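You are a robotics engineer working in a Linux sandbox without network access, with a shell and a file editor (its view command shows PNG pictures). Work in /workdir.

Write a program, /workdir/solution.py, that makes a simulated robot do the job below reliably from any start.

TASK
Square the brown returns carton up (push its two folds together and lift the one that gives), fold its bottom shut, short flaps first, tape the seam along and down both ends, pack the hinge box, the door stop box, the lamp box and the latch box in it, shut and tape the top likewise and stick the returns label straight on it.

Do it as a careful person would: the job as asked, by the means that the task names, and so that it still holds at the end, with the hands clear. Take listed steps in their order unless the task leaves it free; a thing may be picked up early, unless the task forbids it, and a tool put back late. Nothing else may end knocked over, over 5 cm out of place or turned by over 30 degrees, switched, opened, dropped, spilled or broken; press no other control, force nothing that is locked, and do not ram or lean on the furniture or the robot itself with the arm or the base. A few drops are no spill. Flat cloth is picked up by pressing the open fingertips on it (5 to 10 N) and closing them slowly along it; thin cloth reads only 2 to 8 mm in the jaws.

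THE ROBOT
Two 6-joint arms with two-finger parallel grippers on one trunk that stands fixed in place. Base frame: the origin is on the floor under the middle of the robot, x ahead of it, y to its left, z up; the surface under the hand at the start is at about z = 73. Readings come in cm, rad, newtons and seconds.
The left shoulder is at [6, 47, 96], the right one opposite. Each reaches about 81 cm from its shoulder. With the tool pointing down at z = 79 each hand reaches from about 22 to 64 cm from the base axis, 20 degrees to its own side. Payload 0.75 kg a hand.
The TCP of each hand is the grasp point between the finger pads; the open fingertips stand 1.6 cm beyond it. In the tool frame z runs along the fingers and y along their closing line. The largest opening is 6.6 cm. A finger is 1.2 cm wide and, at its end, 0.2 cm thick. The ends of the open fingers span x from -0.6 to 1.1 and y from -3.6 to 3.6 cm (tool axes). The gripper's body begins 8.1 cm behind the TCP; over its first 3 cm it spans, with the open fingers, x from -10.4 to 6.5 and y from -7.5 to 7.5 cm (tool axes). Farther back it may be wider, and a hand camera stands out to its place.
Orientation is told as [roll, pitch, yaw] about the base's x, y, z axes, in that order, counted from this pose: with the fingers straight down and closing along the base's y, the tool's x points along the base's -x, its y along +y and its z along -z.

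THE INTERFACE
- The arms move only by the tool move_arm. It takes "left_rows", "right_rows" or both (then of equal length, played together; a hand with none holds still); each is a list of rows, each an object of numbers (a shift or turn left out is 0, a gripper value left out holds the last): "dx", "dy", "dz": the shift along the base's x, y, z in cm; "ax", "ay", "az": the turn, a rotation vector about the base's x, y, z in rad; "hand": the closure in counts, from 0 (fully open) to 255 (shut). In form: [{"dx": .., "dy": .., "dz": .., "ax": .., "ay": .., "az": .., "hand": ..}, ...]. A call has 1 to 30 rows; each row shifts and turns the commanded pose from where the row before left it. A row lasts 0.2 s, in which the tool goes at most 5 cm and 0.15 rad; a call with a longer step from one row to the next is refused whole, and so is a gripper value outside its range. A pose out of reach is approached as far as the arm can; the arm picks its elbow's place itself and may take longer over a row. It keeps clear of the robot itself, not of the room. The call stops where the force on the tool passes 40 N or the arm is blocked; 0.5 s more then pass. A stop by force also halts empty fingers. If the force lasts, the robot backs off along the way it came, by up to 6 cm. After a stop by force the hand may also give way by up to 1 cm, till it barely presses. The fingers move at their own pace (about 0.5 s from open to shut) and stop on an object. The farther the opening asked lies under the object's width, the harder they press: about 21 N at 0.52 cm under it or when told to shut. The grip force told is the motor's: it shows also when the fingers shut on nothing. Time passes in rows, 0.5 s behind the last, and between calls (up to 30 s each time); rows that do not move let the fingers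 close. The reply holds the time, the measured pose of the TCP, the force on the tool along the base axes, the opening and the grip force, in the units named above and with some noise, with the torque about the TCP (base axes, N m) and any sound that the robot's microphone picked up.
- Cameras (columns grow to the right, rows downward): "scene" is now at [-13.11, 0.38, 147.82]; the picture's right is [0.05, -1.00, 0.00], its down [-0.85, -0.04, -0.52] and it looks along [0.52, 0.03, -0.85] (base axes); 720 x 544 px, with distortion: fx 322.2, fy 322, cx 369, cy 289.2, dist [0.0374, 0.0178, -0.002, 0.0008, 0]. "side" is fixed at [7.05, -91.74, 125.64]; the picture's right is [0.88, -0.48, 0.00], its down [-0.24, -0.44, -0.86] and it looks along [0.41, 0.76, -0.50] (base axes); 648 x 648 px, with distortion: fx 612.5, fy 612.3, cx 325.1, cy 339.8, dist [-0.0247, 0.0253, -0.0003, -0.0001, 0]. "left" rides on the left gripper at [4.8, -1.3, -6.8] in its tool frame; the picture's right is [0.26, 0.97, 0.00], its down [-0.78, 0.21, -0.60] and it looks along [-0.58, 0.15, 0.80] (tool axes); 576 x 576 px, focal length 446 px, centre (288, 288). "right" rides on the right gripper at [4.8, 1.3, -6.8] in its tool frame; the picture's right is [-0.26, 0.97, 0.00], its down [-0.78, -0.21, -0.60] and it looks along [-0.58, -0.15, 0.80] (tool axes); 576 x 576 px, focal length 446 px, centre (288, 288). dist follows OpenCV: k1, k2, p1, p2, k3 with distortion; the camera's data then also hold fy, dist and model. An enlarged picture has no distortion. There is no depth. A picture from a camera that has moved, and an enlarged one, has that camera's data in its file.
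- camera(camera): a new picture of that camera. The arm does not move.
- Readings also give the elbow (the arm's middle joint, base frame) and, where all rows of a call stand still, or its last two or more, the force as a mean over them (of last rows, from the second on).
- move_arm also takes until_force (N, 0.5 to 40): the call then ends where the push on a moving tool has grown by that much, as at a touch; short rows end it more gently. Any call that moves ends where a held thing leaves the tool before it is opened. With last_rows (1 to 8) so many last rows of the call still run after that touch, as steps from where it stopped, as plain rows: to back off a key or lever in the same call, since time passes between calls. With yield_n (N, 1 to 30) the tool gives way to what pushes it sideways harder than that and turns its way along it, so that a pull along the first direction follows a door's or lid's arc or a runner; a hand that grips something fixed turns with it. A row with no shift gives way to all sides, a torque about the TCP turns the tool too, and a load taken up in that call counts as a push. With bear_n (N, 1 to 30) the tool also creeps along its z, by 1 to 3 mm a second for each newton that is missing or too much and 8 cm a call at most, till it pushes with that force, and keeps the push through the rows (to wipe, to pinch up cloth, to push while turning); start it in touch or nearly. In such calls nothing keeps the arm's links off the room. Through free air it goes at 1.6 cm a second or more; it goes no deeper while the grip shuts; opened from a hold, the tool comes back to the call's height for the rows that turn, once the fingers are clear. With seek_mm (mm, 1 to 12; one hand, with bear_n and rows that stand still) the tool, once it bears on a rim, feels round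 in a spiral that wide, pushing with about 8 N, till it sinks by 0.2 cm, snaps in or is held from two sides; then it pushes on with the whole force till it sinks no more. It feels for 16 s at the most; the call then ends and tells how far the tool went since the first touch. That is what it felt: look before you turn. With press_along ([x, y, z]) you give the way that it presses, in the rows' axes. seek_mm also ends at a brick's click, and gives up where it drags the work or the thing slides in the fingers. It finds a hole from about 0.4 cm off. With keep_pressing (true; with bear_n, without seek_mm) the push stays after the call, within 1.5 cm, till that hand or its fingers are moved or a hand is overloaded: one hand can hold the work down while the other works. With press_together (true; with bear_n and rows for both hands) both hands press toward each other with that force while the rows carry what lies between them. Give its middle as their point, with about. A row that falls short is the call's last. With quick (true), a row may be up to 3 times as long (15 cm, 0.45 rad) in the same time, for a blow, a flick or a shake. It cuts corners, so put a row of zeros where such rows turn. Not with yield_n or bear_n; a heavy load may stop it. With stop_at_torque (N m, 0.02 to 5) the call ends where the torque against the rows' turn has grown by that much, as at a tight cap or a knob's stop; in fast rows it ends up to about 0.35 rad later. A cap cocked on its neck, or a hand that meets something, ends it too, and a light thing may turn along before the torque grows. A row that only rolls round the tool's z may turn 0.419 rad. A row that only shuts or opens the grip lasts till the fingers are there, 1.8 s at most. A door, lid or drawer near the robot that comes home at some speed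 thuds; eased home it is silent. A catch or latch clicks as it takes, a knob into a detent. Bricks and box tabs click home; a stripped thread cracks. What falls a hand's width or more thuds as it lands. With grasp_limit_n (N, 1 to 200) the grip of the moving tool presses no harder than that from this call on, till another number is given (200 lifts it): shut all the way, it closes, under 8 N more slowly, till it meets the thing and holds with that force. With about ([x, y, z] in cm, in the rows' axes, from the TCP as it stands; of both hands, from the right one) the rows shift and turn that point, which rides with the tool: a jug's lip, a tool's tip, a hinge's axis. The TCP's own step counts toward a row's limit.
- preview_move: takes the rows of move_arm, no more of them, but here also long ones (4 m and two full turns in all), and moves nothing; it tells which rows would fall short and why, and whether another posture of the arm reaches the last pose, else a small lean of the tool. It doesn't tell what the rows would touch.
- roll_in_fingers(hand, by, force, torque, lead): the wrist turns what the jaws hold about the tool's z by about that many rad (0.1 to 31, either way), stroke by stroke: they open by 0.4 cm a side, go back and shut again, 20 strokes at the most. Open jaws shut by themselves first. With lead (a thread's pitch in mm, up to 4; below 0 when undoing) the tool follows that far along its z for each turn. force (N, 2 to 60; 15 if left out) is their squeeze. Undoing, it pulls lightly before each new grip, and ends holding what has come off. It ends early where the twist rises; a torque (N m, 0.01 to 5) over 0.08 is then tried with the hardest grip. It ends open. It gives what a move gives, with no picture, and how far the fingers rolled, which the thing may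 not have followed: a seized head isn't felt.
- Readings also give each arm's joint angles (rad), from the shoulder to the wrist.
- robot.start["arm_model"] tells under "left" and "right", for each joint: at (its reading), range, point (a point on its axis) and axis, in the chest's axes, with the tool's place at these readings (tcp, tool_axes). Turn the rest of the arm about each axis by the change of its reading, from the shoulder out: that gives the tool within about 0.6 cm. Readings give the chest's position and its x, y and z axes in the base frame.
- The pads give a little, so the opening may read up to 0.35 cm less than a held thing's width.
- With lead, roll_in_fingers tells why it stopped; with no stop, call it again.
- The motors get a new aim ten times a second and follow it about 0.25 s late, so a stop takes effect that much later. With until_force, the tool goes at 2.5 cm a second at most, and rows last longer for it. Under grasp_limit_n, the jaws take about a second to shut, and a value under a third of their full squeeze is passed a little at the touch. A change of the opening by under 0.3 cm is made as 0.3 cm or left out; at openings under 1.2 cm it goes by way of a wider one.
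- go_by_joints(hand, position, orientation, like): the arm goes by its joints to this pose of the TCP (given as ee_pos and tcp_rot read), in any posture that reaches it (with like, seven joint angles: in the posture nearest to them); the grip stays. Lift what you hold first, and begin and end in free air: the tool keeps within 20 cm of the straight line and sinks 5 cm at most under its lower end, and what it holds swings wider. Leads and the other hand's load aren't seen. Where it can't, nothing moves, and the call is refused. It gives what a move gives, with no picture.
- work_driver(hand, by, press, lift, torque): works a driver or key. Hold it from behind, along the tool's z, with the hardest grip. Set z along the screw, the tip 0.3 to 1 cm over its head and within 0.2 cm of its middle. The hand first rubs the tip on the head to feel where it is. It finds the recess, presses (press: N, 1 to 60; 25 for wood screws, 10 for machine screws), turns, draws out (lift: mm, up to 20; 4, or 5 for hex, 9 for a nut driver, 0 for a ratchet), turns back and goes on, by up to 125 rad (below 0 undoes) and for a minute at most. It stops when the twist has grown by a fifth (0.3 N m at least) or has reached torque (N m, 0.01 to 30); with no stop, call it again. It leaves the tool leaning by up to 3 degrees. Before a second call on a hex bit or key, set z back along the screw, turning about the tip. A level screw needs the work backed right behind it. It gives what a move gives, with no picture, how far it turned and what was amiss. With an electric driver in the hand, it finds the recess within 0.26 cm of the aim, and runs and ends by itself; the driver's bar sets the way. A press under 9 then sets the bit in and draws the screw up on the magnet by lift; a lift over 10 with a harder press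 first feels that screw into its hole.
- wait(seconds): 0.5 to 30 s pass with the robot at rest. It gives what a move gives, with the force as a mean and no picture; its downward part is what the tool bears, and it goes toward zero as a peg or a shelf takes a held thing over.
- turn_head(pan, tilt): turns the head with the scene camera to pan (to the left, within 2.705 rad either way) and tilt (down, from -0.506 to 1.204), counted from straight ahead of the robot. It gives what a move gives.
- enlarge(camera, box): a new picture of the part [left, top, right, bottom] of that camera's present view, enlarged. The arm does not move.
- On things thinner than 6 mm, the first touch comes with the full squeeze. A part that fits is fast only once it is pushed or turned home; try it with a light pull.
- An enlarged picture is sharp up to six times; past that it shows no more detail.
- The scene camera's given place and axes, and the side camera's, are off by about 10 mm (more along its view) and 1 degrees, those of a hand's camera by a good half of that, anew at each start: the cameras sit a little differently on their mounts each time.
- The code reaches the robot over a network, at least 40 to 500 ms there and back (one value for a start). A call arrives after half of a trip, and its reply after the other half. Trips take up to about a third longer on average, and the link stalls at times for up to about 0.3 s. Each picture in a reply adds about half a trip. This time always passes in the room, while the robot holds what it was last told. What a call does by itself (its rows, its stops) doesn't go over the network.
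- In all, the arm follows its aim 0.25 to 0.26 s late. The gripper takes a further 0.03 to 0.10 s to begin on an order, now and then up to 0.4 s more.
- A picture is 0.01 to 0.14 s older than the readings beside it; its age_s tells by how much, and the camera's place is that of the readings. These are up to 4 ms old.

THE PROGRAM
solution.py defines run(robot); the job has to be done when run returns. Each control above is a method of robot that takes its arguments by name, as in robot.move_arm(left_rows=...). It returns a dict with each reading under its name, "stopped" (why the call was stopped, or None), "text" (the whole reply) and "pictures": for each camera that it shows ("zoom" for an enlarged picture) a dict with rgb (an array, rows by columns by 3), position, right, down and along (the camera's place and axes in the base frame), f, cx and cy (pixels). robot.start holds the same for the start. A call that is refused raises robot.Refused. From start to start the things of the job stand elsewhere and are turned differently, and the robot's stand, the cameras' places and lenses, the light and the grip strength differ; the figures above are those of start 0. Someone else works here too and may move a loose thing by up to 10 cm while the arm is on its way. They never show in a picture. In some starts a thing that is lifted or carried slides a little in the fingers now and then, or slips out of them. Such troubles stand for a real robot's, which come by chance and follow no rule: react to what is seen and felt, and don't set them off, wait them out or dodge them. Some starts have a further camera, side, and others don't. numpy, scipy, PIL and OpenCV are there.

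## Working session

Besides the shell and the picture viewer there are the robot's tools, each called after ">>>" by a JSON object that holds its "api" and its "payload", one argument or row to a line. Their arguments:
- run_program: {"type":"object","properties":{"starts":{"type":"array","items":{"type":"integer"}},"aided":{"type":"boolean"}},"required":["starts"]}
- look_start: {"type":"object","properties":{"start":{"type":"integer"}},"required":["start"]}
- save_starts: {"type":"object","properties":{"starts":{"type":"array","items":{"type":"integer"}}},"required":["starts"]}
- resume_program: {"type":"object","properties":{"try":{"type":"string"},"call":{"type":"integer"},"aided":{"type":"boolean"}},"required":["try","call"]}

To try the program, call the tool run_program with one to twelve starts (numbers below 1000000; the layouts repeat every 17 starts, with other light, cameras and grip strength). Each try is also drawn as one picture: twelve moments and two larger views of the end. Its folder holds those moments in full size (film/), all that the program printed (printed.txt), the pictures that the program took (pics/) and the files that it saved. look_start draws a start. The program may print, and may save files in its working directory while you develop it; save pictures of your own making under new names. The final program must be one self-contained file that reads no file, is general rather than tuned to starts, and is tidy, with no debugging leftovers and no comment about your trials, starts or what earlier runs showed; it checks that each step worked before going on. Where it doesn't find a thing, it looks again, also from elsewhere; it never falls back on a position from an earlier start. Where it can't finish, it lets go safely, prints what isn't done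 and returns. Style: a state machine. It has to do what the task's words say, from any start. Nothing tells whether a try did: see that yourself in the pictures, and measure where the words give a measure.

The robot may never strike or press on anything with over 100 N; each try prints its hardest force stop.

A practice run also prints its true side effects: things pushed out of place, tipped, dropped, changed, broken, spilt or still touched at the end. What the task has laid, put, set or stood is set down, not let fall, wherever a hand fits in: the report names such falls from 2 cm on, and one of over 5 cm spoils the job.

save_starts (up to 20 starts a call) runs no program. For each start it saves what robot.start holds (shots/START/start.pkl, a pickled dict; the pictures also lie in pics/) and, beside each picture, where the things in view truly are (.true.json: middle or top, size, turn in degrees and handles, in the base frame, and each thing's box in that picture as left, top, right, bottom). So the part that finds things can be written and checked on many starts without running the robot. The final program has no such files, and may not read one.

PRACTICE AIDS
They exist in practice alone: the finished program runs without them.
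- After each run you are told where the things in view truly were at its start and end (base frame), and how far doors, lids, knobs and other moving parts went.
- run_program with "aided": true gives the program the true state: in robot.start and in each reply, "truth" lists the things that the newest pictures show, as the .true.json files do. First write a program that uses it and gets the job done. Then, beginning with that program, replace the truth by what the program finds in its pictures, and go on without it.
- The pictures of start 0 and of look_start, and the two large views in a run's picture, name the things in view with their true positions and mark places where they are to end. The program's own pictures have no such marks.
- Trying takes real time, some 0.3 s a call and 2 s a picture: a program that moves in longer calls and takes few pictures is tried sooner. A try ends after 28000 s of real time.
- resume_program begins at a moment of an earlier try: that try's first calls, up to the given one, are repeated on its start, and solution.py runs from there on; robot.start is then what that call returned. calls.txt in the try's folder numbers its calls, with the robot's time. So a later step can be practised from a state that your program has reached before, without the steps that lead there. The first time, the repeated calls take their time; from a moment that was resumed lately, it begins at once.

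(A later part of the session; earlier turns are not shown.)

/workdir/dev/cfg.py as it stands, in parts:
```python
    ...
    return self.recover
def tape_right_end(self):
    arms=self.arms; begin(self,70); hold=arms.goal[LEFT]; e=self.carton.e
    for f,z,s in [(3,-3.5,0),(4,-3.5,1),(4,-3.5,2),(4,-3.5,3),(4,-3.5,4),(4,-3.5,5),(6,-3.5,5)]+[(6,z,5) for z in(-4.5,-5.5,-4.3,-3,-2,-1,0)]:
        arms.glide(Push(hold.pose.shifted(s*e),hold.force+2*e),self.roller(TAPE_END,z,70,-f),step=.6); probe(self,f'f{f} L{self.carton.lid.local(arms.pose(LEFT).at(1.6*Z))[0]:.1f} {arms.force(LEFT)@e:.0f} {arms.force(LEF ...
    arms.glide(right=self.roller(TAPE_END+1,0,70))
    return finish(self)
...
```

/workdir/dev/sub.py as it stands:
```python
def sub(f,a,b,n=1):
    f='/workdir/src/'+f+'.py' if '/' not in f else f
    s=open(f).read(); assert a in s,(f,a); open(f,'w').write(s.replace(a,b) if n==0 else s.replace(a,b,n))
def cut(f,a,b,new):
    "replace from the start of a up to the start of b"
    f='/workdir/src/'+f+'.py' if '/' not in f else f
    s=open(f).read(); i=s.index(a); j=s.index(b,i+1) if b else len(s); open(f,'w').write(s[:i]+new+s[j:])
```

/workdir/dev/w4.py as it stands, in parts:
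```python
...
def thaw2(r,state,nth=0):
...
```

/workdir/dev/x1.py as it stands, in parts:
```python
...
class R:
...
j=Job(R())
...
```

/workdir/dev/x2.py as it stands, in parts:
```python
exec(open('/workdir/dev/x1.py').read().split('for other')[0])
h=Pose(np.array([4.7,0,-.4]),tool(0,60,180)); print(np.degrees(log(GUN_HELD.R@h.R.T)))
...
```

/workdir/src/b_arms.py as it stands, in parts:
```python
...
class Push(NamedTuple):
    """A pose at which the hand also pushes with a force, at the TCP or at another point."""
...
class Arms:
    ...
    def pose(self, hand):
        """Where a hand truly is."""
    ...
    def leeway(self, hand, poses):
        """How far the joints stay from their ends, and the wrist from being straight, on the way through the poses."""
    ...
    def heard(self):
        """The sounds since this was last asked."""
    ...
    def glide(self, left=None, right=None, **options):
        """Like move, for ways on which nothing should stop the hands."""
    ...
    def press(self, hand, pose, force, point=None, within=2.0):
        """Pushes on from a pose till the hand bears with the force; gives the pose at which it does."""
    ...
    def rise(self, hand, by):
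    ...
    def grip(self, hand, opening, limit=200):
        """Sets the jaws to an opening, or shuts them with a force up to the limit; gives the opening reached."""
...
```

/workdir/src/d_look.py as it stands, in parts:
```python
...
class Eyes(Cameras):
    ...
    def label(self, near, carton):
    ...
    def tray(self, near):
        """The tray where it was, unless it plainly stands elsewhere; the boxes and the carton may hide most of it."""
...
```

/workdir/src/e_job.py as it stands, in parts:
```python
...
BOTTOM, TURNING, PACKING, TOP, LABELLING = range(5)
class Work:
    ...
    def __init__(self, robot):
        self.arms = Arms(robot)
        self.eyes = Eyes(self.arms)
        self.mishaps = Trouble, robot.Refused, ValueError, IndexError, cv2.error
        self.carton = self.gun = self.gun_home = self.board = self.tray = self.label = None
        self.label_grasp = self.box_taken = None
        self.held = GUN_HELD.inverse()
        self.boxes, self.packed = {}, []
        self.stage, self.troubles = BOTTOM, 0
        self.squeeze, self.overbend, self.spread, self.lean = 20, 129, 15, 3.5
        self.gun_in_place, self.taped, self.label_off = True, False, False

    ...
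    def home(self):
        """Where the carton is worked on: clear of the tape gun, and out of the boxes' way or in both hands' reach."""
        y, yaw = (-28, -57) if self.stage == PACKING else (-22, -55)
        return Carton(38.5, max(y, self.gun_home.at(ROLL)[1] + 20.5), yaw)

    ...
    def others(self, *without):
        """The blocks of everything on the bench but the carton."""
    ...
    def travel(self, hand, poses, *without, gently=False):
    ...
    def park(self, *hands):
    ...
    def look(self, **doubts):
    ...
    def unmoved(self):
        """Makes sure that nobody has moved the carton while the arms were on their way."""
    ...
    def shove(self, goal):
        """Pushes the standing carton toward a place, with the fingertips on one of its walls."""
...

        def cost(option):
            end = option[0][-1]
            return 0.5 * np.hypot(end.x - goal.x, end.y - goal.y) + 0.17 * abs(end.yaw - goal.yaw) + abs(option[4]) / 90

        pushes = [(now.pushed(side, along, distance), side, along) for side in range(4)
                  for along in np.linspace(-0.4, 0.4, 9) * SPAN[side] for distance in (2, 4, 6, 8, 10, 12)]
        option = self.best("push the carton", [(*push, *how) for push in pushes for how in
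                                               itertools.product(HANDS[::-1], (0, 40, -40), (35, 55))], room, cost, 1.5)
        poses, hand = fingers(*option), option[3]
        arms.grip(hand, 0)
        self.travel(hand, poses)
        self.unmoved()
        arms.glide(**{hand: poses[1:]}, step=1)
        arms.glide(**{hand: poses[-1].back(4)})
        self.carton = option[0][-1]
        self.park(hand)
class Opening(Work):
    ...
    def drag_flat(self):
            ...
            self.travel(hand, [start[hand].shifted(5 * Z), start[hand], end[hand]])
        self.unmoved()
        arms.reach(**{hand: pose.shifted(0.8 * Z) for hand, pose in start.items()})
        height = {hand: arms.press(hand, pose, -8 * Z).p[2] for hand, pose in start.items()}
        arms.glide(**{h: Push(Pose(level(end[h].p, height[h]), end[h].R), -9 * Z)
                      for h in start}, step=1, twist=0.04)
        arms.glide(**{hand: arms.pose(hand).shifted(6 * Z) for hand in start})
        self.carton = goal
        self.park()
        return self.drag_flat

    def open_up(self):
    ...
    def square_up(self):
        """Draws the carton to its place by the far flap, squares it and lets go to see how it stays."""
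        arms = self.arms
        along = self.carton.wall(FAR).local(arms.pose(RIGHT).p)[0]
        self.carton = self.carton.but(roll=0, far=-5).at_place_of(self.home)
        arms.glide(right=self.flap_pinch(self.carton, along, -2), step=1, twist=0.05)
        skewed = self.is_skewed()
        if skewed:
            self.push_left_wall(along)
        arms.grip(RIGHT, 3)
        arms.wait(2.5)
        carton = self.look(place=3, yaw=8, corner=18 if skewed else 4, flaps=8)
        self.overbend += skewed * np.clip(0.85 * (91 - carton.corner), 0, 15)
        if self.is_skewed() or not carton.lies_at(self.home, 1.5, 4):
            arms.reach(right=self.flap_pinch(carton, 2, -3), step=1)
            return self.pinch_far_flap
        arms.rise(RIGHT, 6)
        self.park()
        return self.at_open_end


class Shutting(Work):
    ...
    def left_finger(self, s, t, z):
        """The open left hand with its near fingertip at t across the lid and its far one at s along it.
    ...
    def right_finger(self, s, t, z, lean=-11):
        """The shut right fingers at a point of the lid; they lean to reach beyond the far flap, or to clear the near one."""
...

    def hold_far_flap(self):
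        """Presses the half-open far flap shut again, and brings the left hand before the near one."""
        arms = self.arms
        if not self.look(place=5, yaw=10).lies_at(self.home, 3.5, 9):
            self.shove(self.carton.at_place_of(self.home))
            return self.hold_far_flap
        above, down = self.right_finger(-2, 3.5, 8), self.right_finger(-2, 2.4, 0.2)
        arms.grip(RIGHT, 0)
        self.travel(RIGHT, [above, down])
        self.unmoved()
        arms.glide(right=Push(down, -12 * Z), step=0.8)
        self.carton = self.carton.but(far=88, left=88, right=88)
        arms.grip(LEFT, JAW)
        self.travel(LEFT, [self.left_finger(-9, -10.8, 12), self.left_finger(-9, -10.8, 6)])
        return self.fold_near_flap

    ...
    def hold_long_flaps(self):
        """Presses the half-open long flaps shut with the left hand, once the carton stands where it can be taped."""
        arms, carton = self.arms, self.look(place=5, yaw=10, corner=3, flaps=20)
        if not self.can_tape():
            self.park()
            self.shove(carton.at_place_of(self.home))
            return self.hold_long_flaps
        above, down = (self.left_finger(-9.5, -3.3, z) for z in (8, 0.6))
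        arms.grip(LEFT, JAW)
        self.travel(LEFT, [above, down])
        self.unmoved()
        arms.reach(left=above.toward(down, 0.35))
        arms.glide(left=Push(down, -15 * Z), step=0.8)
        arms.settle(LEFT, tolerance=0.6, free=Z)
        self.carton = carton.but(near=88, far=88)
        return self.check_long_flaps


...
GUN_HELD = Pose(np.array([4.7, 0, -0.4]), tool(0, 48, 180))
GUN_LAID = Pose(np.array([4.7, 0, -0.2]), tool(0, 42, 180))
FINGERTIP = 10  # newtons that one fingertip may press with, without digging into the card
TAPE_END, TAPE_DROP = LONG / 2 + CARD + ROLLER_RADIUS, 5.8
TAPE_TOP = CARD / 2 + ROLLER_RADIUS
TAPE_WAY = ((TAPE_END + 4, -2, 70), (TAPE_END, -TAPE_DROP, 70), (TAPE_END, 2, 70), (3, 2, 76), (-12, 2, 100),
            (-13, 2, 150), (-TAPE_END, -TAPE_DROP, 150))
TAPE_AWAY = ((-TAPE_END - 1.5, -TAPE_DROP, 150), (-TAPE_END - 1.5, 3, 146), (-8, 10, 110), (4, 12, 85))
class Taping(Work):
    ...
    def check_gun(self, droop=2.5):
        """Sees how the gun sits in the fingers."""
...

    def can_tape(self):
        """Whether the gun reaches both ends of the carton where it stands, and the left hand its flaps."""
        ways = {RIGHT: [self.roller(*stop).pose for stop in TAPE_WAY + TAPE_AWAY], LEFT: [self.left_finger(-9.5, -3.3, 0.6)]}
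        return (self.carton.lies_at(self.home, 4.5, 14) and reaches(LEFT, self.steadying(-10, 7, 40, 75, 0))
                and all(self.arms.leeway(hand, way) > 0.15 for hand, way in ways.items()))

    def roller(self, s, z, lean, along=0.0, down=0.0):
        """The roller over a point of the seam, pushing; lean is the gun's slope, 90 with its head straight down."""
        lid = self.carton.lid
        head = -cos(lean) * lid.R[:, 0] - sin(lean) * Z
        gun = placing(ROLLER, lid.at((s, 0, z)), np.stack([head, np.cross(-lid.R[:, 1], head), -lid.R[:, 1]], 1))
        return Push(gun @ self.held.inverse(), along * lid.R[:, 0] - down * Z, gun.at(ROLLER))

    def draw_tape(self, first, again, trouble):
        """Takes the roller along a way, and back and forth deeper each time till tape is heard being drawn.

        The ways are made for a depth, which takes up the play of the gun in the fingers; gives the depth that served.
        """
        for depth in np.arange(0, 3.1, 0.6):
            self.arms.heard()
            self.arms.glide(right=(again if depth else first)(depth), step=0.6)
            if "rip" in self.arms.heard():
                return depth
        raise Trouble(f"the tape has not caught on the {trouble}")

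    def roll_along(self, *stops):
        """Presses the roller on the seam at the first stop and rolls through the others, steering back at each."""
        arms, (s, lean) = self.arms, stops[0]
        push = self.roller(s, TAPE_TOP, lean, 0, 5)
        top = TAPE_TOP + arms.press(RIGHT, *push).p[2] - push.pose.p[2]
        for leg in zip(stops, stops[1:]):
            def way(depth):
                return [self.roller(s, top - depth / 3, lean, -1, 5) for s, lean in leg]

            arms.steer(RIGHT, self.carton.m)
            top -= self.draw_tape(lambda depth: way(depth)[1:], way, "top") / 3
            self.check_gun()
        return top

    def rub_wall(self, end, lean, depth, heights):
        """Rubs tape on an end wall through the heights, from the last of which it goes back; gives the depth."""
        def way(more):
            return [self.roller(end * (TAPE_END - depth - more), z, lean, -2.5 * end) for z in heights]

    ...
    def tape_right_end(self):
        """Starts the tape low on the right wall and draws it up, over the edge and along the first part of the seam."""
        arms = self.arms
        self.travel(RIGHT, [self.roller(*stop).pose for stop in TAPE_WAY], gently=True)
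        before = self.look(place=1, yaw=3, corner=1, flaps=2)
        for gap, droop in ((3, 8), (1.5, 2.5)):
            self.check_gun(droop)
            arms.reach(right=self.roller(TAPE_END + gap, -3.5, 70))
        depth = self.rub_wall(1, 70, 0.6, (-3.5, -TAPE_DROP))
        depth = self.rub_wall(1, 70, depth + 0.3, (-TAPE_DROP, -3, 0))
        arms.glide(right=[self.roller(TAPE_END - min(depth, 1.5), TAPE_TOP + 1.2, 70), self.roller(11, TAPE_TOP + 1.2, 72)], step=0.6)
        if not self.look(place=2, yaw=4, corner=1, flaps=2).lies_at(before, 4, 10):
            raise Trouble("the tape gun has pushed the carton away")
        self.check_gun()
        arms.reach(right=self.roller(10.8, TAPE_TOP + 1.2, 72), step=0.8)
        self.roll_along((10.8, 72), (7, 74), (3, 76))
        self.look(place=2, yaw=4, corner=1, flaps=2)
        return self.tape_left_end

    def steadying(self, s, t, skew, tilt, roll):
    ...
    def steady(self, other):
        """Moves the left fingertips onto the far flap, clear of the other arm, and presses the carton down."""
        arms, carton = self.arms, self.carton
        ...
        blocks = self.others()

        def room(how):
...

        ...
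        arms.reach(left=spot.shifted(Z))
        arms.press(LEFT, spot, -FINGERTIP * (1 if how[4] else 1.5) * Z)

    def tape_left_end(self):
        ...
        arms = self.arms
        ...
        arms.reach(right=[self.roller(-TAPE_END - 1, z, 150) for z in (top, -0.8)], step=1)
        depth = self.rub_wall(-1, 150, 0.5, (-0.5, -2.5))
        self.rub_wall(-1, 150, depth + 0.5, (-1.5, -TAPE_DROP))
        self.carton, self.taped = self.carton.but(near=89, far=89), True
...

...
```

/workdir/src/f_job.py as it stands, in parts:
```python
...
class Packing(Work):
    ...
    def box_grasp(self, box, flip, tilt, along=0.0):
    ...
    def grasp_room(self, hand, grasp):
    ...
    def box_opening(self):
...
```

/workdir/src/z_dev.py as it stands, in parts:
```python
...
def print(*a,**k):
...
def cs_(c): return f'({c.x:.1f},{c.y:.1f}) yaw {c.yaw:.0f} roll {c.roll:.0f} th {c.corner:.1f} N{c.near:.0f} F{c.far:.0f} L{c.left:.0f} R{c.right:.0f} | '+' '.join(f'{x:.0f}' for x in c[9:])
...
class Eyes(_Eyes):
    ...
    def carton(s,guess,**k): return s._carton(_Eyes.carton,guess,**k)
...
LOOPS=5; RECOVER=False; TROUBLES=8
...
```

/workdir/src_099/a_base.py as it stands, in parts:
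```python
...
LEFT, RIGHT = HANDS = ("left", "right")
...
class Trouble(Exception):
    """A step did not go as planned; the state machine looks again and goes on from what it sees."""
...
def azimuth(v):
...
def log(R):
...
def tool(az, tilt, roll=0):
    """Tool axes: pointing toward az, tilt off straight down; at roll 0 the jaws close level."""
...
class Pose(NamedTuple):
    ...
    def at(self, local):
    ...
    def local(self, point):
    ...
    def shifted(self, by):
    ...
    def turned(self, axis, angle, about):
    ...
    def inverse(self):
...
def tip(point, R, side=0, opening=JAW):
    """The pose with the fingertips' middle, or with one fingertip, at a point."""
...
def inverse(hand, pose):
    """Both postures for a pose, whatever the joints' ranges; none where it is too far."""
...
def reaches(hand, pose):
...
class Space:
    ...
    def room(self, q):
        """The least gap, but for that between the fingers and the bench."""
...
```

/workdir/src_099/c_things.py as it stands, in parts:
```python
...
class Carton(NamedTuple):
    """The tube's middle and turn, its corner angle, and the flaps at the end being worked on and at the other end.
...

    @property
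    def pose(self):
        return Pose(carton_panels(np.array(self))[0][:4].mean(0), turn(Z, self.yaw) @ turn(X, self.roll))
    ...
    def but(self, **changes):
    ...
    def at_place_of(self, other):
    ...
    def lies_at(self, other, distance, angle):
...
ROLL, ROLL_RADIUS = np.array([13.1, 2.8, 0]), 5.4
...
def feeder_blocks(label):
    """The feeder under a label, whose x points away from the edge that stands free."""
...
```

```bash
cd /workdir; python3 - <<'E'
exec(open('/workdir/dev/sub.py').read())
cut('e_job','    def can_tape(self):','    def roller(self','''    def can_tape(self):
        """Whether the gun reaches both ends of the carton, however it droops, and the left hand the flaps."""
        guns = [self.roller(*stop).pose @ self.held for stop in TAPE_WAY + TAPE_AWAY]
        ways = [(RIGHT, [gun @ GUN_HELD.turned(Y, droop, GUN_HELD.p) for gun in guns]) for droop in (-5, 5)]
        return (self.carton.lies_at(self.home, 4.5, 14) and reaches(LEFT, self.steadying(-10, 7, 40, 75, 0)) and
                all(self.arms.leeway(*way) > 0.12 for way in ways + [(LEFT, [self.left_finger(-9.5, -3.3, 0.6)])]))

''')
E
cat > dev/x7.py <<'E'
exec(open('/workdir/dev/x1.py').read().split('def way')[0])
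j.gun_home=Pose(np.array([33,-68,75.9]),np.eye(3))
print(np.degrees(log(GUN_HELD.turned(Y,5,GUN_HELD.p).R@GUN_HELD.R.T)),np.degrees(log(tool(0,53,180)@GUN_HELD.R.T)))
for other in (0,90):
  for yaw in (-48,-55,-60,-65):
    for x in (35.5,38.5,41.5):
        o=[]
        for y in (-25,-22,-19,-16.5):
            j.carton=Carton(x,y,yaw,0,90,90,90,90,90,*[other]*4); guns=[j.roller(*s).pose@j.held for s in TAPE_WAY+TAPE_AWAY]
            o.append('/'.join(f'{100*j.arms.leeway(RIGHT,[g@GUN_HELD.turned(Y,d,GUN_HELD.p) for g in guns]):3.0f}' for d in(5,0,-5))+f' L{100*j.arms.leeway(LEFT,[j.left_finger(-9.5,-3.3,.6)]):3.0f}'+'ns'[bool(reaches(LEFT,j.left_finger(-5.8,-3.3,.6)))]+'-+'[bool(reaches(LEFT,j.steadying(-10,7,40,75,0)))])
        print(other,yaw,x,' | '.join(o).replace('-100',' --'))
E
python3 dev/x7.py; grep -a "see n=.*scene blue" runs/104_start*/log.txt | awk -F'[()]' '{print $1,$2,$3}' | awk '{print $1,$8,$9,$11}' | sort -u -k1,1 | cut -c10- | tr '\n' ';'
```

```text
[ 3.21605294e-32  5.00000000e+00 -1.70524760e-31] [-1.82290053e-16 -5.00000000e+00  1.50268324e-16]
0 -48 35.5  59/ 51/ 44 L 39s+ |  58/ 50/ 41 L 50s+ |  56/ 48/ 38 L 60s+ |  48/ 43/ 34 L 59s+
0 -48 38.5  65/ 58/ 50 L 36s+ |  64/ 56/ 47 L 48s+ |  58/ 53/ 44 L 57s+ |  50/ 45/ 39 L 54s+
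0 -48 41.5  72/ 64/ 56 L 33n+ |  68/ 62/ 53 L 45s+ |  59/ 55/ 49 L 52s+ |  51/ 46/ 39 L 49s+
0 -55 35.5  52/ 44/ 35 L 39s+ |  50/ 41/ 31 L 50s+ |  42/ 36/ 25 L 59s+ |  31/  6/ -- L 57s+
0 -55 38.5  58/ 50/ 41 L 37s+ |  54/ 46/ 37 L 48s+ |  43/ 37/ 28 L 55s+ |  32/ 12/ -- L 52s+
0 -55 41.5  64/ 55/ 46 L 33n+ |  55/ 50/ 42 L 45s+ |  44/ 37/ 27 L 51s+ |  32/ 12/ -- L 47s+
0 -60 35.5  46/ 38/ 28 L 39s+ |  43/ 33/ 22 L 50s+ |  29/ --/ -- L 58s+ |  --/ --/ -- L 55s+
0 -60 38.5  52/ 43/ 33 L 37s+ |  44/ 38/ 27 L 48s+ |  30/ -5/ -- L 54s+ |  --/ --/ -- L 51s+
0 -60 41.5  54/ 48/ 38 L 33n+ |  43/ 37/ 28 L 45s+ |  30/ --/ -- L 50s+ |  --/ --/ -- L 46s+
0 -65 35.5  40/ 30/ 20 L 39s+ |  31/ 11/ -- L 50s+ |  --/ --/ -- L 57s+ |  --/ --/ -- L 54s+
0 -65 38.5  44/ 35/ 24 L 36s+ |  31/  8/ -- L 47s+ |  --/ --/ -- L 53s+ |  --/ --/ -- L 50s+
0 -65 41.5  44/ 38/ 28 L 32n- |  30/ -6/ -- L 44s+ |  --/ --/ -- L 49s+ |  --/ --/ -- L 45s+
90 -48 35.5  46/ 56/ 53 L 26n+ |  44/ 48/ 45 L 36s+ |  43/ 39/ 35 L 44s+ |  35/ 31/ 26 L 51s+
90 -48 38.5  45/ 57/ 54 L 24n+ |  44/ 49/ 46 L 34s+ |  43/ 41/ 37 L 42s+ |  37/ 32/ 27 L 49s+
90 -48 41.5  44/ 57/ 55 L 20n+ |  44/ 50/ 47 L 31s+ |  44/ 41/ 37 L 40s+ |  37/ 33/ 28 L 47s+
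90 -55 35.5  45/ 45/ 42 L 26n+ |  40/ 36/ 32 L 36s+ |  30/ 25/ 19 L 45s+ |  20/ 13/  3 L 51s+
90 -55 38.5  44/ 46/ 42 L 24n+ |  40/ 37/ 32 L 34s+ |  31/ 26/ 20 L 43s+ |  21/ 14/  4 L 49s+
90 -55 41.5  44/ 46/ 42 L 21n+ |  41/ 37/ 32 L 31s+ |  31/ 26/ 20 L 40s+ |  21/ 14/  4 L 46s+
90 -60 35.5  40/ 37/ 33 L 26n+ |  30/ 26/ 20 L 36s+ |  18/ 11/  0 L 44s+ |   3/ --/ -- L 51s+
90 -60 38.5  41/ 37/ 33 L 24n+ |  31/ 26/ 20 L 34s+ |  19/ 12/  1 L 42s+ |   4/ --/ -- L 49s+
90 -60 41.5  41/ 37/ 32 L 20n- |  31/ 26/ 20 L 31s+ |  18/ 11/ -1 L 40s+ |   3/ --/ -- L 45s+
90 -65 35.5  32/ 27/ 22 L 26n+ |  20/ 13/  4 L 36s+ |   2/ --/ -- L 44s+ |  --/ --/ -- L 51s+
90 -65 38.5  32/ 27/ 22 L 23n- |  20/ 13/  3 L 33s+ |   1/ --/ -- L 42s+ |  --/ --/ -- L 48s+
90 -65 41.5  31/ 26/ 20 L 20n- |  19/ 12/  0 L 30s- |  -0/ --/ -- L 39s+ |  --/ --/ -- L 44s+
start12/log.txt: 33.9 -67.3 4;start17/log.txt: 35.0 -69.3 17;start19/log.txt: 34.8 -55.7 7;start20/log.txt: 39.5 -69.1 10;start21/log.txt: 35.3 -62.1 0;start22/log.txt: 38.8 -59.8 1;start24/log.txt: 38.0 -60.8 -3;start26/log.txt: 33.4 -54.7 13;start27/log.txt: 37.2 -58.5 26;start28/log.txt: 32.5 -68.6 11;start30/log.txt: 36.2 -57.1 9;start33/log.txt: 39.9 -49.2 7;
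```

```bash
cd /workdir; python3 - <<'E'
exec(open('/workdir/dev/sub.py').read())
sub('e_job','for droop in (-5, 5)]','for droop in (-3.5, 5)]')
sub('e_job','self.arms.leeway(*way) > 0.12','self.arms.leeway(*way) > 0.1')
cut('e_job','        y, yaw = (-28, -57) if','    @property\n    def at_open_end','''        y = max(-28 if self.stage == PACKING else -22, self.gun_home.at(ROLL)[1] + 20.5)
        return Carton(38.5, y, -57 if self.stage == PACKING else min(-55 + 1.8 * (y + 22), -47))

''')
sub('e_job','(0, 40, -40), (35, 55))]','(0, 40, -40), (35, 55, 12))]')
sub('e_job','self.squeeze, self.overbend, self.spread, self.lean = 20, 129, 15, 3.5','self.squeeze, self.overbend, self.spread, self.lean, self.bearing = 20, 129, 15, 3.5, 0')
sub('e_job','FINGERTIP = 10  # newtons that one fingertip may press with, without digging into the card\n','ONE_TIP, TWO_TIPS = 14, 23  # newtons that fingertips may press with, without digging into the card\nROLLER_PUSH = 5\n')
cut('e_job','        for depth in np.arange(0, 3.1, 0.6):','    def roll_along','''        arms = self.arms
        for depth in np.arange(0, 3.1, 0.6):
            if depth > 1:
                self.check_gun(5)
            pose, force, _ = arms.goal[LEFT]
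            arms.heard()
            arms.glide(Push(pose, max(force[2] - 3, -self.bearing) * Z) if depth else None,
                       (again if depth else first)(depth), step=0.6)
            if "rip" in arms.heard():
                return depth
        raise Trouble(f"the tape has not caught on the {trouble}")

''')
sub('e_job','The ways are made for a depth, which takes up the play of the gun in the fingers; gives the depth that served.','The ways are made for a depth, which takes up the play of the gun in the fingers; the left hand bears\n        harder each time, so that the carton stays. Gives the depth that served.')
sub('e_job','top = TAPE_TOP + arms.press','top = TAPE_TOP + arms.press')
sub('e_job','self.roller(s, TAPE_TOP, lean, 0, 5)','self.roller(s, TAPE_TOP, lean, 0, ROLLER_PUSH)')
sub('e_job','lean, -1, 5) for s, lean in leg]','lean, -1, ROLLER_PUSH) for s, lean in leg]')
sub('e_job','z, lean, -2.5 * end) for z','z, lean, -ROLLER_PUSH * end) for z')
sub('e_job','''    def tape_right_end(self):''','''    def brace(self):
        """Slides the left fingers toward the carton's middle while the roller holds it, so that it can't tip."""
        arms, lid = self.arms, self.carton.lid
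        pose, force, _ = arms.goal[LEFT]
        ahead = (-4.3 - lid.local(pose.at(1.6 * Z))[0]) * lid.R[:, 0]
        share = next((share for share in (1, 0.7, 0.4) if reaches(LEFT, pose.shifted(share * ahead))), 0)
        self.bearing = TWO_TIPS
        arms.glide([Push(pose, force), Push(pose.shifted(share * ahead), force)], self.roller(TAPE_END, -3.5, 70, -3), step=0.6)

    def tape_right_end(self):''')
sub('e_job','''        depth = self.rub_wall(1, 70, 0.6, (-3.5, -TAPE_DROP))
        depth = self.rub_wall(1, 70, depth + 0.3, (-TAPE_DROP, -3, 0))
''','''        self.brace()
        depth = self.rub_wall(1, 70, 0.5, (-3.5, -TAPE_DROP))
        depth = self.rub_wall(1, 70, depth + 0.2, (-TAPE_DROP, -3, 0))
''')
sub('e_job','''        arms.press(LEFT, spot, -FINGERTIP * (1 if how[4] else 1.5) * Z)''','''        self.bearing = ONE_TIP if how[4] else TWO_TIPS
        arms.press(LEFT, spot, -0.75 * self.bearing * Z)''')
sub('e_job','''        depth = self.rub_wall(-1, 150, 0.5, (-0.5, -2.5))
        self.rub_wall(-1, 150, depth + 0.5, (-1.5, -TAPE_DROP))''','''        depth = self.rub_wall(-1, 150, 0.3, (-0.5, -2.5))
        self.rub_wall(-1, 150, depth + 0.3, (-1.5, -TAPE_DROP))''')
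E
cat > dev/x8.py <<'E'
__name__='x'; exec(open('/workdir/dev/w4.py').read())
j=thaw2('104_start33','hold_long_flaps',-1); a=j.arms
a.grip=lambda *x:0; j.unmoved=lambda:0; a.glide=lambda **k:0; j.park=lambda *x:0; j.travel=lambda h,p,*x:print('   ',h,p[0].p,(p[0].R[:,2]*10).round())
j.held=GUN_HELD.inverse()
for c in (j.carton,j.carton.but(x=38,y=-15.5,yaw=-22),j.carton.but(x=47.5,y=-19,yaw=-46),j.carton.but(x=36,y=-21.5,yaw=-65),j.carton.but(x=45,y=-25.5,yaw=-51,near=89,far=89)):
    j.carton=c; print(cs_(c))
    for i in range(5):
        if j.can_tape(): print('  ok'); break
        t=time.time(); j.shove(j.carton.at_place_of(j.home)); print('  ->',cs_(j.carton)[:24],round(time.time()-t,1))
E
python3 dev/x8.py; grep -n "def pushed" -A16 src/c_things.py
```

```text
(43.8,-17.0) yaw -55 roll 0 th 89.5 N49 F47 L87 R91 | 0 0 0 0
    right [34.2 -3.4 89.4] [ 3. -5. -8.]
  -> (45.0,-18.7) yaw -55 rol 1.2
    right [ 54.6 -32.3  89.4] [-3.  5. -8.]
  -> (43.8,-17.0) yaw -55 rol 1.3
    right [34.2 -3.4 89.4] [ 3. -5. -8.]
  -> (45.0,-18.7) yaw -54 rol 1.3
    right [ 53.2 -33.2  89.4] [-3.  5. -8.]
  -> (43.8,-17.0) yaw -56 rol 1.3
    right [34.4 -3.2 89.4] [ 3. -5. -8.]
  -> (45.0,-18.7) yaw -56 rol 1.3
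(38.0,-15.5) yaw -22 roll 0 th 89.5 N49 F47 L87 R91 | 0 0 0 0
    right [25.1 -2.9 89.4] [ 5. -2. -8.]
  -> (45.9,-20.4) yaw -45 rol 0.6
    right [ 54.  -35.8  89.4] [-4.  4. -8.]
  -> (42.5,-16.5) yaw -54 rol 0.7
    right [34.2 -1.9 89.4] [ 3. -5. -8.]
  -> (43.6,-18.1) yaw -56 rol 0.9
    right [34.2 -4.3 89.4] [ 3. -5. -8.]
  -> (44.7,-19.8) yaw -55 rol 1.2
    right [ 54.2 -33.5  89.4] [-3.  5. -8.]
  -> (43.6,-18.1) yaw -55 rol 1.0
(47.5,-19.0) yaw -46 roll 0 th 89.5 N49 F47 L87 R91 | 0 0 0 0
    right [ 55.4 -34.5  89.4] [-4.  4. -8.]
  -> (44.2,-15.0) yaw -55 rol 1.1
    right [35.1 -1.7 89.6] [  1.  -2. -10.]
  -> (45.3,-16.7) yaw -55 rol 1.2
    right [35.9 -2.9 89.4] [ 3. -5. -8.]
  -> (46.5,-18.3) yaw -55 rol 1.4
    right [ 55.9 -32.1  89.4] [-3.  5. -8.]
  -> (45.3,-16.7) yaw -55 rol 1.4
    right [35.8 -2.9 89.4] [ 3. -5. -8.]
  -> (46.5,-18.3) yaw -55 rol 1.4
(36.0,-21.5) yaw -65 roll 0 th 89.5 N49 F47 L87 R91 | 0 0 0 0
    right [ 28.1 -35.7  89.4] [ 5.  2. -8.]
  -> (38.2,-20.3) yaw -56 rol 0.3
  ok
(45.0,-25.5) yaw -51 roll 0 th 89.5 N89 F89 L87 R91 | 0 0 0 0
    right [ 54.1 -39.6  89.4] [-4.  4. -8.]
  -> (41.4,-20.8) yaw -54 rol 0.3
  ok
62:    def pushed(self, side, along, distance):
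63-        """The places that the standing carton slides through when a wall is pushed at a point along it."""
64-        way = [self]
65-        for _ in range(6):
66-            now, wall = way[-1], way[-1].wall(side)
67-            lever = np.cross(wall.R[:, 2], wall.at((along, 0, 0)) - now.pose.p)[2]
68-            step = distance / 6 / (1 + (lever / SPREAD) ** 2)
69-            way.append(now.but(x=now.x - step * wall.R[0, 2], y=now.y - step * wall.R[1, 2],
70-                               yaw=now.yaw + np.degrees(step * lever / SPREAD ** 2)))
71-        return way
72-
73-    def turned_over(self):
74-        return Carton(self.x, self.y, self.yaw, wrap(self.roll + 180), 180 - self.corner, self.other_far,
75-                      self.other_near, self.other_left, self.other_right, self.far, self.near, self.left, self.right)
76-
77-    def blocks(self):
78-        return [Block(Pose(p, R), half) for p, R, half in zip(*carton_panels(np.array(self)), PANEL_HALVES)]
```

```bash
cd /workdir; python3 - <<'E'
exec(open('/workdir/dev/sub.py').read())
cut('e_job','    def hold_far_flap(self):','        self.carton = self.carton.but(far=88, left=88, right=88)','''    def press_far_flap(self, shift=np.zeros(3)):
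        """Presses the half-open far flap shut with the right fingertips, which may then draw the carton along."""
        above, down = self.right_finger(-2, 3.5, 8), self.right_finger(-2, 2.4, 0.2)
        self.arms.grip(RIGHT, 0)
        self.travel(RIGHT, [above, down, down.shifted(shift)])
        self.unmoved()
        self.arms.glide(right=[Push(down, -12 * Z), Push(down.shifted(shift), -12 * Z)], step=0.8)

    def bring_home(self):
        """Pushes the carton, whose far flap is folded, to its place, or draws it there if it stands too far out."""
        now, goal = self.carton, self.carton.at_place_of(self.home)
        shift = goal.pose.p - now.pose.p
        if shift @ now.m > -2.5 or abs(goal.yaw - now.yaw) > 12:
            return self.shove(goal)
        self.press_far_flap(shift)
        self.arms.rise(RIGHT, 9)
        self.carton = goal.but(yaw=now.yaw)
        self.park(RIGHT)

    def hold_far_flap(self):
        """Presses the half-open far flap shut again, and brings the left hand before the near one."""
        arms = self.arms
        if not self.look(place=5, yaw=10).lies_at(self.home, 3.5, 9):
            self.bring_home()
            return self.hold_far_flap
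        self.press_far_flap()
''')
sub('e_job','''            self.park()
            self.shove(carton.at_place_of(self.home))
            return self.hold_long_flaps''','''            self.park()
            self.bring_home()
            return self.hold_long_flaps''')
sub('e_job','''        arms, carton = self.arms, self.look(place=5, yaw=10, corner=3, flaps=20)
        if not self.can_tape():''','''        arms, carton = self.arms, self.look(place=5, yaw=10, corner=3, flaps=20)
        if not self.can_tape():''')
sub('e_job','(0, 40, -40), (35, 55, 12))]','(0, 40, -40), (35, 55))]')
E
cat > dev/cfg.py <<'E'
STOP=lambda n,j:n in('recover','set_upright'); LOOPS=14; RECOVER=True; TROUBLES=10
def hk(j):
    j.look(place=3,yaw=5); j.shove(j.carton.but(x=44,y=-17.5)); j.look(place=5,yaw=10); j.bring_home(); j.look(place=5,yaw=10); raise KeyError
HOOK={'lay_on_side':hk}
E
python3 dev/mx.py 104_start22 tape_right_end
```

```text
resume 104_start22 spy 338 t 529.9 ['338 529.9 s move_arm']
```

>>> {"api": "resume_program", "payload": {
  "try": "104_start22",
  "call": 338,
  "aided": true
}}

```text
start 22: the program ran to its end; ended at 687 s after 84 calls; force stops 0; side effects: none; picture: runs/112_start22/film.png
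truly, at the start (base frame, cm): brown returns carton middle [46.9, -21.0, 73.2], turned -90.0 degrees; hinge box middle [36.1, 9.9, 74.9], turned 12.0 degrees; brown returns carton inside top [42.4, -21.0, 81.8], turned -90.0 degrees; door stop box middle [46.1, 12.0, 75.4], turned 12.0 degrees; lamp box middle [34.5, 17.5, 76.3], turned 12.0 degrees; latch box middle [44.5, 19.8, 75.1], turned 12.0 degrees; returns label middle [59.0, 9.5, 80.5], turned -65.0 degrees; brown returns carton left bottom flap middle [37.9, -17.6, 73.9], turned to 0.0 degrees (shut 90.0, open 0.0); brown returns carton front bottom flap middle [37.5, -21.1, 73.2], turned to 0.0 degrees (shut 90.0, open 0.0); brown returns carton left wall middle [46.9, -17.5, 73.9], turned to 2.0 degrees (shut 90.0, open 0.0); brown returns carton back bottom flap middle [37.6, -38.1, 74.2], turned to 0.0 degrees (shut 90.0, open 0.0); brown returns carton back wall middle [47.0, -38.0, 74.2], turned to 178.0 degrees (shut 90.0, open 0.0); brown returns carton right bottom flap middle [38.0, -41.6, 73.5], turned to -0.0 degrees (shut 90.0, open 0.0); brown returns carton left top flap middle [55.9, -17.5, 73.9], turned to 0.0 degrees (shut 90.0, open 0.0); brown returns carton front top flap middle [56.3, -21.0, 73.2], turned to 0.0 degrees (shut 90.0, open 0.0); spares tray middle [40.4, 14.9, 73.6], turned 12.0 degrees
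truly, at the end (base frame, cm): brown returns carton middle [31.1, -26.4, 86.6], turned -59.0 degrees; hinge box middle [36.1, 9.9, 74.9], turned 12.0 degrees; brown returns carton inside top [38.5, -22.0, 91.1], turned -59.0 degrees; door stop box middle [46.1, 12.0, 75.4], turned 12.0 degrees; lamp box middle [34.5, 17.5, 76.3], turned 12.0 degrees; latch box middle [44.5, 19.8, 75.1], turned 12.0 degrees; returns label middle [59.0, 9.5, 80.5], turned -65.0 degrees; brown returns carton right bottom flap middle [42.6, -28.8, 91.3], turned to 90.0 degrees (shut 90.0, open 0.0); brown returns carton front bottom flap middle [34.8, -24.2, 91.7], turned to 90.2 degrees (shut 90.0, open 0.0); blue tape gun middle [47.9, -57.6, 75.9], turned 0.0 degrees; brown returns carton right top flap middle [44.7, -32.5, 77.6], turned to 0.7 degrees (shut 90.0, open 0.0); brown returns carton front top flap middle [31.4, -26.2, 77.3], turned to 5.1 degrees (shut 90.0, open 0.0); brown returns carton back bottom flap middle [42.3, -19.9, 91.7], turned to 90.3 degrees (shut 90.0, open 0.0); brown returns carton left bottom flap middle [34.5, -15.3, 91.3], turned to 90.0 degrees (shut 90.0, open 0.0); brown returns carton back wall middle [46.1, -17.7, 86.6], turned to 90.5 degrees (shut 90.0, open 0.0); brown returns carton left wall middle [32.4, -11.6, 86.6], turned to 89.5 degrees (shut 90.0, open 0.0)
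truly, parts that move: brown returns carton left bottom flap turns from 90 (shut) to 0 (open) degrees: 0 at the start, 0 to 90 on the way, 90 at the end; brown returns carton front bottom flap turns from 90 (shut) to 0 (open) degrees: 0 at the start, 0 to 90.3 on the way, 90.2 at the end; brown returns carton left wall turns from 90 (shut) to 0 (open) degrees: 2 at the start, 2 to 89.5 on the way, 89.5 at the end; brown returns carton back bottom flap turns from 90 (shut) to 0 (open) degrees: 0 at the start, 0 to 90.3 on the way, 90.3 at the end; brown returns carton back wall turns from 90 (shut) to 0 (open) degrees: 178 at the start, 90.5 to 178 on the way, 90.5 at the end; brown returns carton right bottom flap turns from 90 (shut) to 0 (open) degrees: -0 at the start, -0 to 90.1 on the way, 90 at the end; brown returns carton left top flap turns from 90 (shut) to 0 (open) degrees: 0 at the start, -1 to 0 on the way, -1 at the end; brown returns carton front top flap turns from 90 (shut) to 0 (open) degrees: 0 at the start, 0 to 17 on the way, 5.1 at the end
```

```bash
cd /workdir; grep -a -v "see n=" runs/112*/log.txt | sed 's/  */ /g' | cut -c1-130 | head -42
```

```text
== tape_right_end n=338 t=529.9
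 carton n=341 (37.4,-22.2) yaw -63 roll 0 th 89.6 N90 F91 L91 R93 q0.85 
 ! 347 547.3 ['heard: rip']
 ! 348 550.3 ['heard: rip']
 carton n=350 (37.3,-22.1) yaw -63 roll 0 th 89.5 N90 F91 L91 R93 q0.73 
 ! 353 557.8 ['heard: rip']
 ! 354 560.4 ['heard: rip']
 ! 356 563.5 ['heard: rip']
 carton n=358 (37.2,-22.1) yaw -63 roll 0 th 89.4 N90 F91 L91 R93 q0.63 
== tape_left_end n=358 t=563.5
 steady [-6.32, 5.96, 1.06] P -17.25 F [-2.4 2.1 11.2]
 carton n=365 (37.2,-22.0) yaw -63 roll 0 th 89.6 N90 F91 L91 R93 q0.81 
 ! 369 583.3 ['heard: rip']
 ! 371 587.4 ['heard: rip, rip']
 ! 373 591.4 ['heard: rip, rip']
 ! 380 602.8 ['heard: rip']
 ! 381 605.6 ['heard: rip']
 ! 382 612.5 ['heard: snap']
== return_gun n=386 t=622.2
== check_tape n=396 t=643.8
 carton n=397 (37.6,-22.6) yaw -61 roll 0 th 89.7 N89 F89 L91 R93 q0.83 
 tape (33 34 34)
 tape (30 29 28 23 21 21 21 20 19 17 16 14 13 11 10)
== lay_on_side n=403 t=652.8
 carton n=404 (37.7,-22.7) yaw -61 roll 0 th 89.7 N89 F89 L91 R93 q0.82 
 carton n=408 (37.7,-22.6) yaw -61 roll 0 th 89.4 N89 F89 L91 R93 q0.78 
 carton n=412 (44.7,-18.7) yaw -61 roll 0 th 89.9 N89 F89 L91 R93 q0.76 
 carton n=416 (44.7,-18.7) yaw -61 roll 0 th 89.9 N89 F89 L91 R93 q0.74 
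 carton n=420 (38.7,-22.3) yaw -59 roll 0 th 89.7 N89 F89 L91 R93 q0.71 
FAILED Traceback (most recent call last):
 File "solution.py", line 2853, in run
 if name in HOOK: HOOK[name](job)
 ~~~~~~~~~~^^^^^
 File "solution.py", line 2870, in hk
 j.look(place=3,yaw=5); j.shove(j.carton.but(x=44,y=-17.5)); j.look(place=5,yaw=10); j.bring_home(); j.look(place=5,yaw=10); raise
 ^^^^^^^^^^^^^^
KeyError

 n=422 t=684.5 l p[ 26.7 49.9 100.9] err[0.3 0.1 0.1] P[0. 0. 0.] F[ 0.5 0.5 -0.3] w0.0
 n=422 t=684.5 r p[ 27. -54. 101.1] err[-0. -0. -0.1] P[0. 0. 0.] F[ 3.8 -0.8 2.2] w0.0
```

```bash
cd /workdir; cat > dev/x9.py <<'E'
__name__='x'; exec(open('/workdir/dev/w4.py').read())
j=thaw2('104_start24','hand_over',0); a=j.arms
print(cs_(j.carton),j.due,j.tray.p,azimuth(j.tray.R[:,0]),j.label.p,azimuth(j.label.R[:,0]))
for n,b in j.boxes.items(): print(n,b.pose.p,round(azimuth(b.pose.R[:,0])),2*b.half)
for b in feeder_blocks(j.label): print(b.pose.p,2*b.half)
def leant(box,lean,*how):
    g=j.box_grasp(box,*how); return g.turned(box.pose.R[:,0],lean,g.p)
box=j.boxes[j.due]; R=[]
for o in itertools.product(HANDS,(0,9,-9,16,-16),(0,180),(22,10,0,36,50),(0,1,-1)):
    R.append((j.grasp_room(o[0],leant(box,*o[1:])),o))
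R.sort(key=lambda r:-r[0])
names=[n for n in j.boxes if n!=j.due]+['tray','board','feeder','label']
for r,o in R[:8]:
    g=leant(box,*o[1:]); print(round(r,2),o,{n:round(a.room(o[0],[g.shifted(8*Z),g],[b],j.box_opening()),1) for n,b in zip(names,j.others(j.due))})
E
python3 dev/x9.py; grep -n "^BOXES" -A3 src/c_things.py; grep -n "def feeder_blocks" -A6 src/c_things.py; grep -n "^FEEDER\|^TRAY\|^LABEL" src/c_things.py; grep -n "def hand_balls" -B3 -A18 src/a_base.py; python3 dev/pics.py 2 600 104_start24:$(grep -a "see n=.*spares" runs/104_start24/log.txt | tail -1 | sed 's/.*n=\([0-9]*\).*/\1/'),$(grep -a "see n=.*scene returns" runs/104_start24/log.txt | tail -1 | sed 's/.*n=\([0-9]*\).*/\1/')
```

```text
(36.0,-29.0) yaw -57 roll 0 th 91.0 N1 F-3 L2 R-1 | 89 89 90 95 hinge box [37.2 13.  73. ] -83.62636976004976 [51.8  9.9 80.5] 7.368212950927229
hinge box [40.9  8.2 74.9] 96 [6.4 4.  3. ]
door stop box [40.9 18.5 75.4] 96 [6. 4. 4.]
lamp box [34.3  7.5 76.3] 96 [5.  4.4 5.8]
latch box [33.  17.6 75.1] 96 [6.6 3.6 3.4]
[54.4 10.3 76.8] [11.8 12.   7.5]
[51.8  9.9 80.5] [11.4  7.6  0.2]
-0.84 ('right', -9, 0, 50, -1) {'door stop box': np.float64(2.4), 'lamp box': np.float64(-0.8), 'latch box': np.float64(2.4), 'tray': np.float64(0.3), 'board': np.float64(2.4), 'feeder': np.float64(2.0), 'label': np.float64(0.3)}
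-0.86 ('right', 16, 0, 50, -1) {'door stop box': np.float64(0.4), 'lamp box': np.float64(-0.1), 'latch box': np.float64(0.4), 'tray': np.float64(-0.1), 'board': np.float64(0.4), 'feeder': np.float64(0.1), 'label': np.float64(-0.4)}
-0.91 ('right', -16, 0, 50, -1) {'door stop box': np.float64(2.3), 'lamp box': np.float64(-0.9), 'latch box': np.float64(2.3), 'tray': np.float64(-0.1), 'board': np.float64(2.3), 'feeder': np.float64(2.3), 'label': np.float64(0.7)}
-0.91 ('right', 0, 0, 36, -1) {'door stop box': np.float64(1.7), 'lamp box': np.float64(-0.9), 'latch box': np.float64(1.7), 'tray': np.float64(0.6), 'board': np.float64(1.7), 'feeder': np.float64(1.4), 'label': np.float64(-0.8)}
-0.93 ('left', 0, 0, 22, -1) {'door stop box': np.float64(-0.0), 'lamp box': np.float64(-0.9), 'latch box': np.float64(-0.0), 'tray': np.float64(-0.0), 'board': np.float64(-0.0), 'feeder': np.float64(-0.0), 'label': np.float64(-0.8)}
-0.93 ('right', 0, 0, 22, -1) {'door stop box': np.float64(0.2), 'lamp box': np.float64(-0.9), 'latch box': np.float64(0.2), 'tray': np.float64(0.2), 'board': np.float64(0.2), 'feeder': np.float64(0.2), 'label': np.float64(-0.8)}
-0.93 ('left', 0, 0, 10, -1) {'door stop box': np.float64(2.6), 'lamp box': np.float64(-0.9), 'latch box': np.float64(2.6), 'tray': np.float64(0.4), 'board': np.float64(2.6), 'feeder': np.float64(1.5), 'label': np.float64(-0.6)}
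-0.94 ('left', 0, 0, 22, 0) {'door stop box': np.float64(0.7), 'lamp box': np.float64(-0.9), 'latch box': np.float64(0.7), 'tray': np.float64(0.4), 'board': np.float64(0.7), 'feeder': np.float64(0.7), 'label': np.float64(-0.8)}
105:BOXES = {"hinge box": (6.4, 4.0, 3.0), "door stop box": (6.0, 4.0, 4.0), "lamp box": (5.0, 4.4, 5.8),
106-         "latch box": (6.6, 3.6, 3.4)}
107-BOX_COLOURS = dict(zip(BOXES, ("blue", "green", "yellow", "red")))
108-TRAY, TRAY_FLOOR = (20.0, 15.0, 1.2), 0.4
136:def feeder_blocks(label):
137-    """The feeder under a label, whose x points away from the edge that stands free."""
138-    return [Block(label @ Pose(np.array([LABEL_AHEAD, 0, -FEEDER[2] / 2]), np.eye(3)), np.array(FEEDER) / 2),
139-            Block(label, np.array([*LABEL, 0.2]) / 2)]
140-
141-
142-def board_block(gun):
108:TRAY, TRAY_FLOOR = (20.0, 15.0, 1.2), 0.4
109:FEEDER, LABEL, LABEL_AHEAD = (11.8, 12.0, 7.5), (11.4, 7.6), 2.6
249-FURNITURE = [block((60, 0, BENCH - 10), (120, 240, 20)), block((-3, 0, 73.3), (40, 124, 20))]
250-
251-
252:def hand_balls(hand, opening):
253-    """Balls (x, y, z, radius) round the gripper in the tool frame."""
254-    y = opening / 2
255-    balls = [(x, s * (y + dy), z, r) for s in (1, -1) for x, dy, z, r in (
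256-        (0.1, 0.1, 1.1, 0.6), (0, 0.4, -0.6, 1.1), (0, 0.8, -2.8, 1.7), (0, 1.3, -5.6, 2.3))]
257-    balls += [(x, y, -9.4, 1.9) for x in (-1.9, 1.3) for y in (-5.9, -3, 0, 3, 5.9)]
258-    balls += [(5.2, 1.4 if hand == RIGHT else -1.4, -7.9, 1.7), (-8.8, 0, -12, 3.3), (-5, 0, -12.5, 2.5)]
259-    balls += [(0, 0, z, 3.8) for z in (-13.5, -17, -21)]
260-    return np.array(balls)
261-
262-
263-def arm_balls(hand, q, carried):
264-    """Centres and radii of the balls round an arm, for one posture or many."""
265-    elbow, wrist, frames = links(hand, q)
266-    R = frames[5]
267-    centres = (wrist + 20 * R[..., 2])[..., None, :] + carried[:, :3] @ np.swapaxes(R, -1, -2)
268-    share = np.linspace(0, 0.85, 6)[:, None]
269-    fore = elbow[..., None, :] + share * (wrist - elbow)[..., None, :]
270-    upper = elbow[..., None, :] + share[1:4] * (SHOULDER[hand] - elbow)[..., None, :]
```

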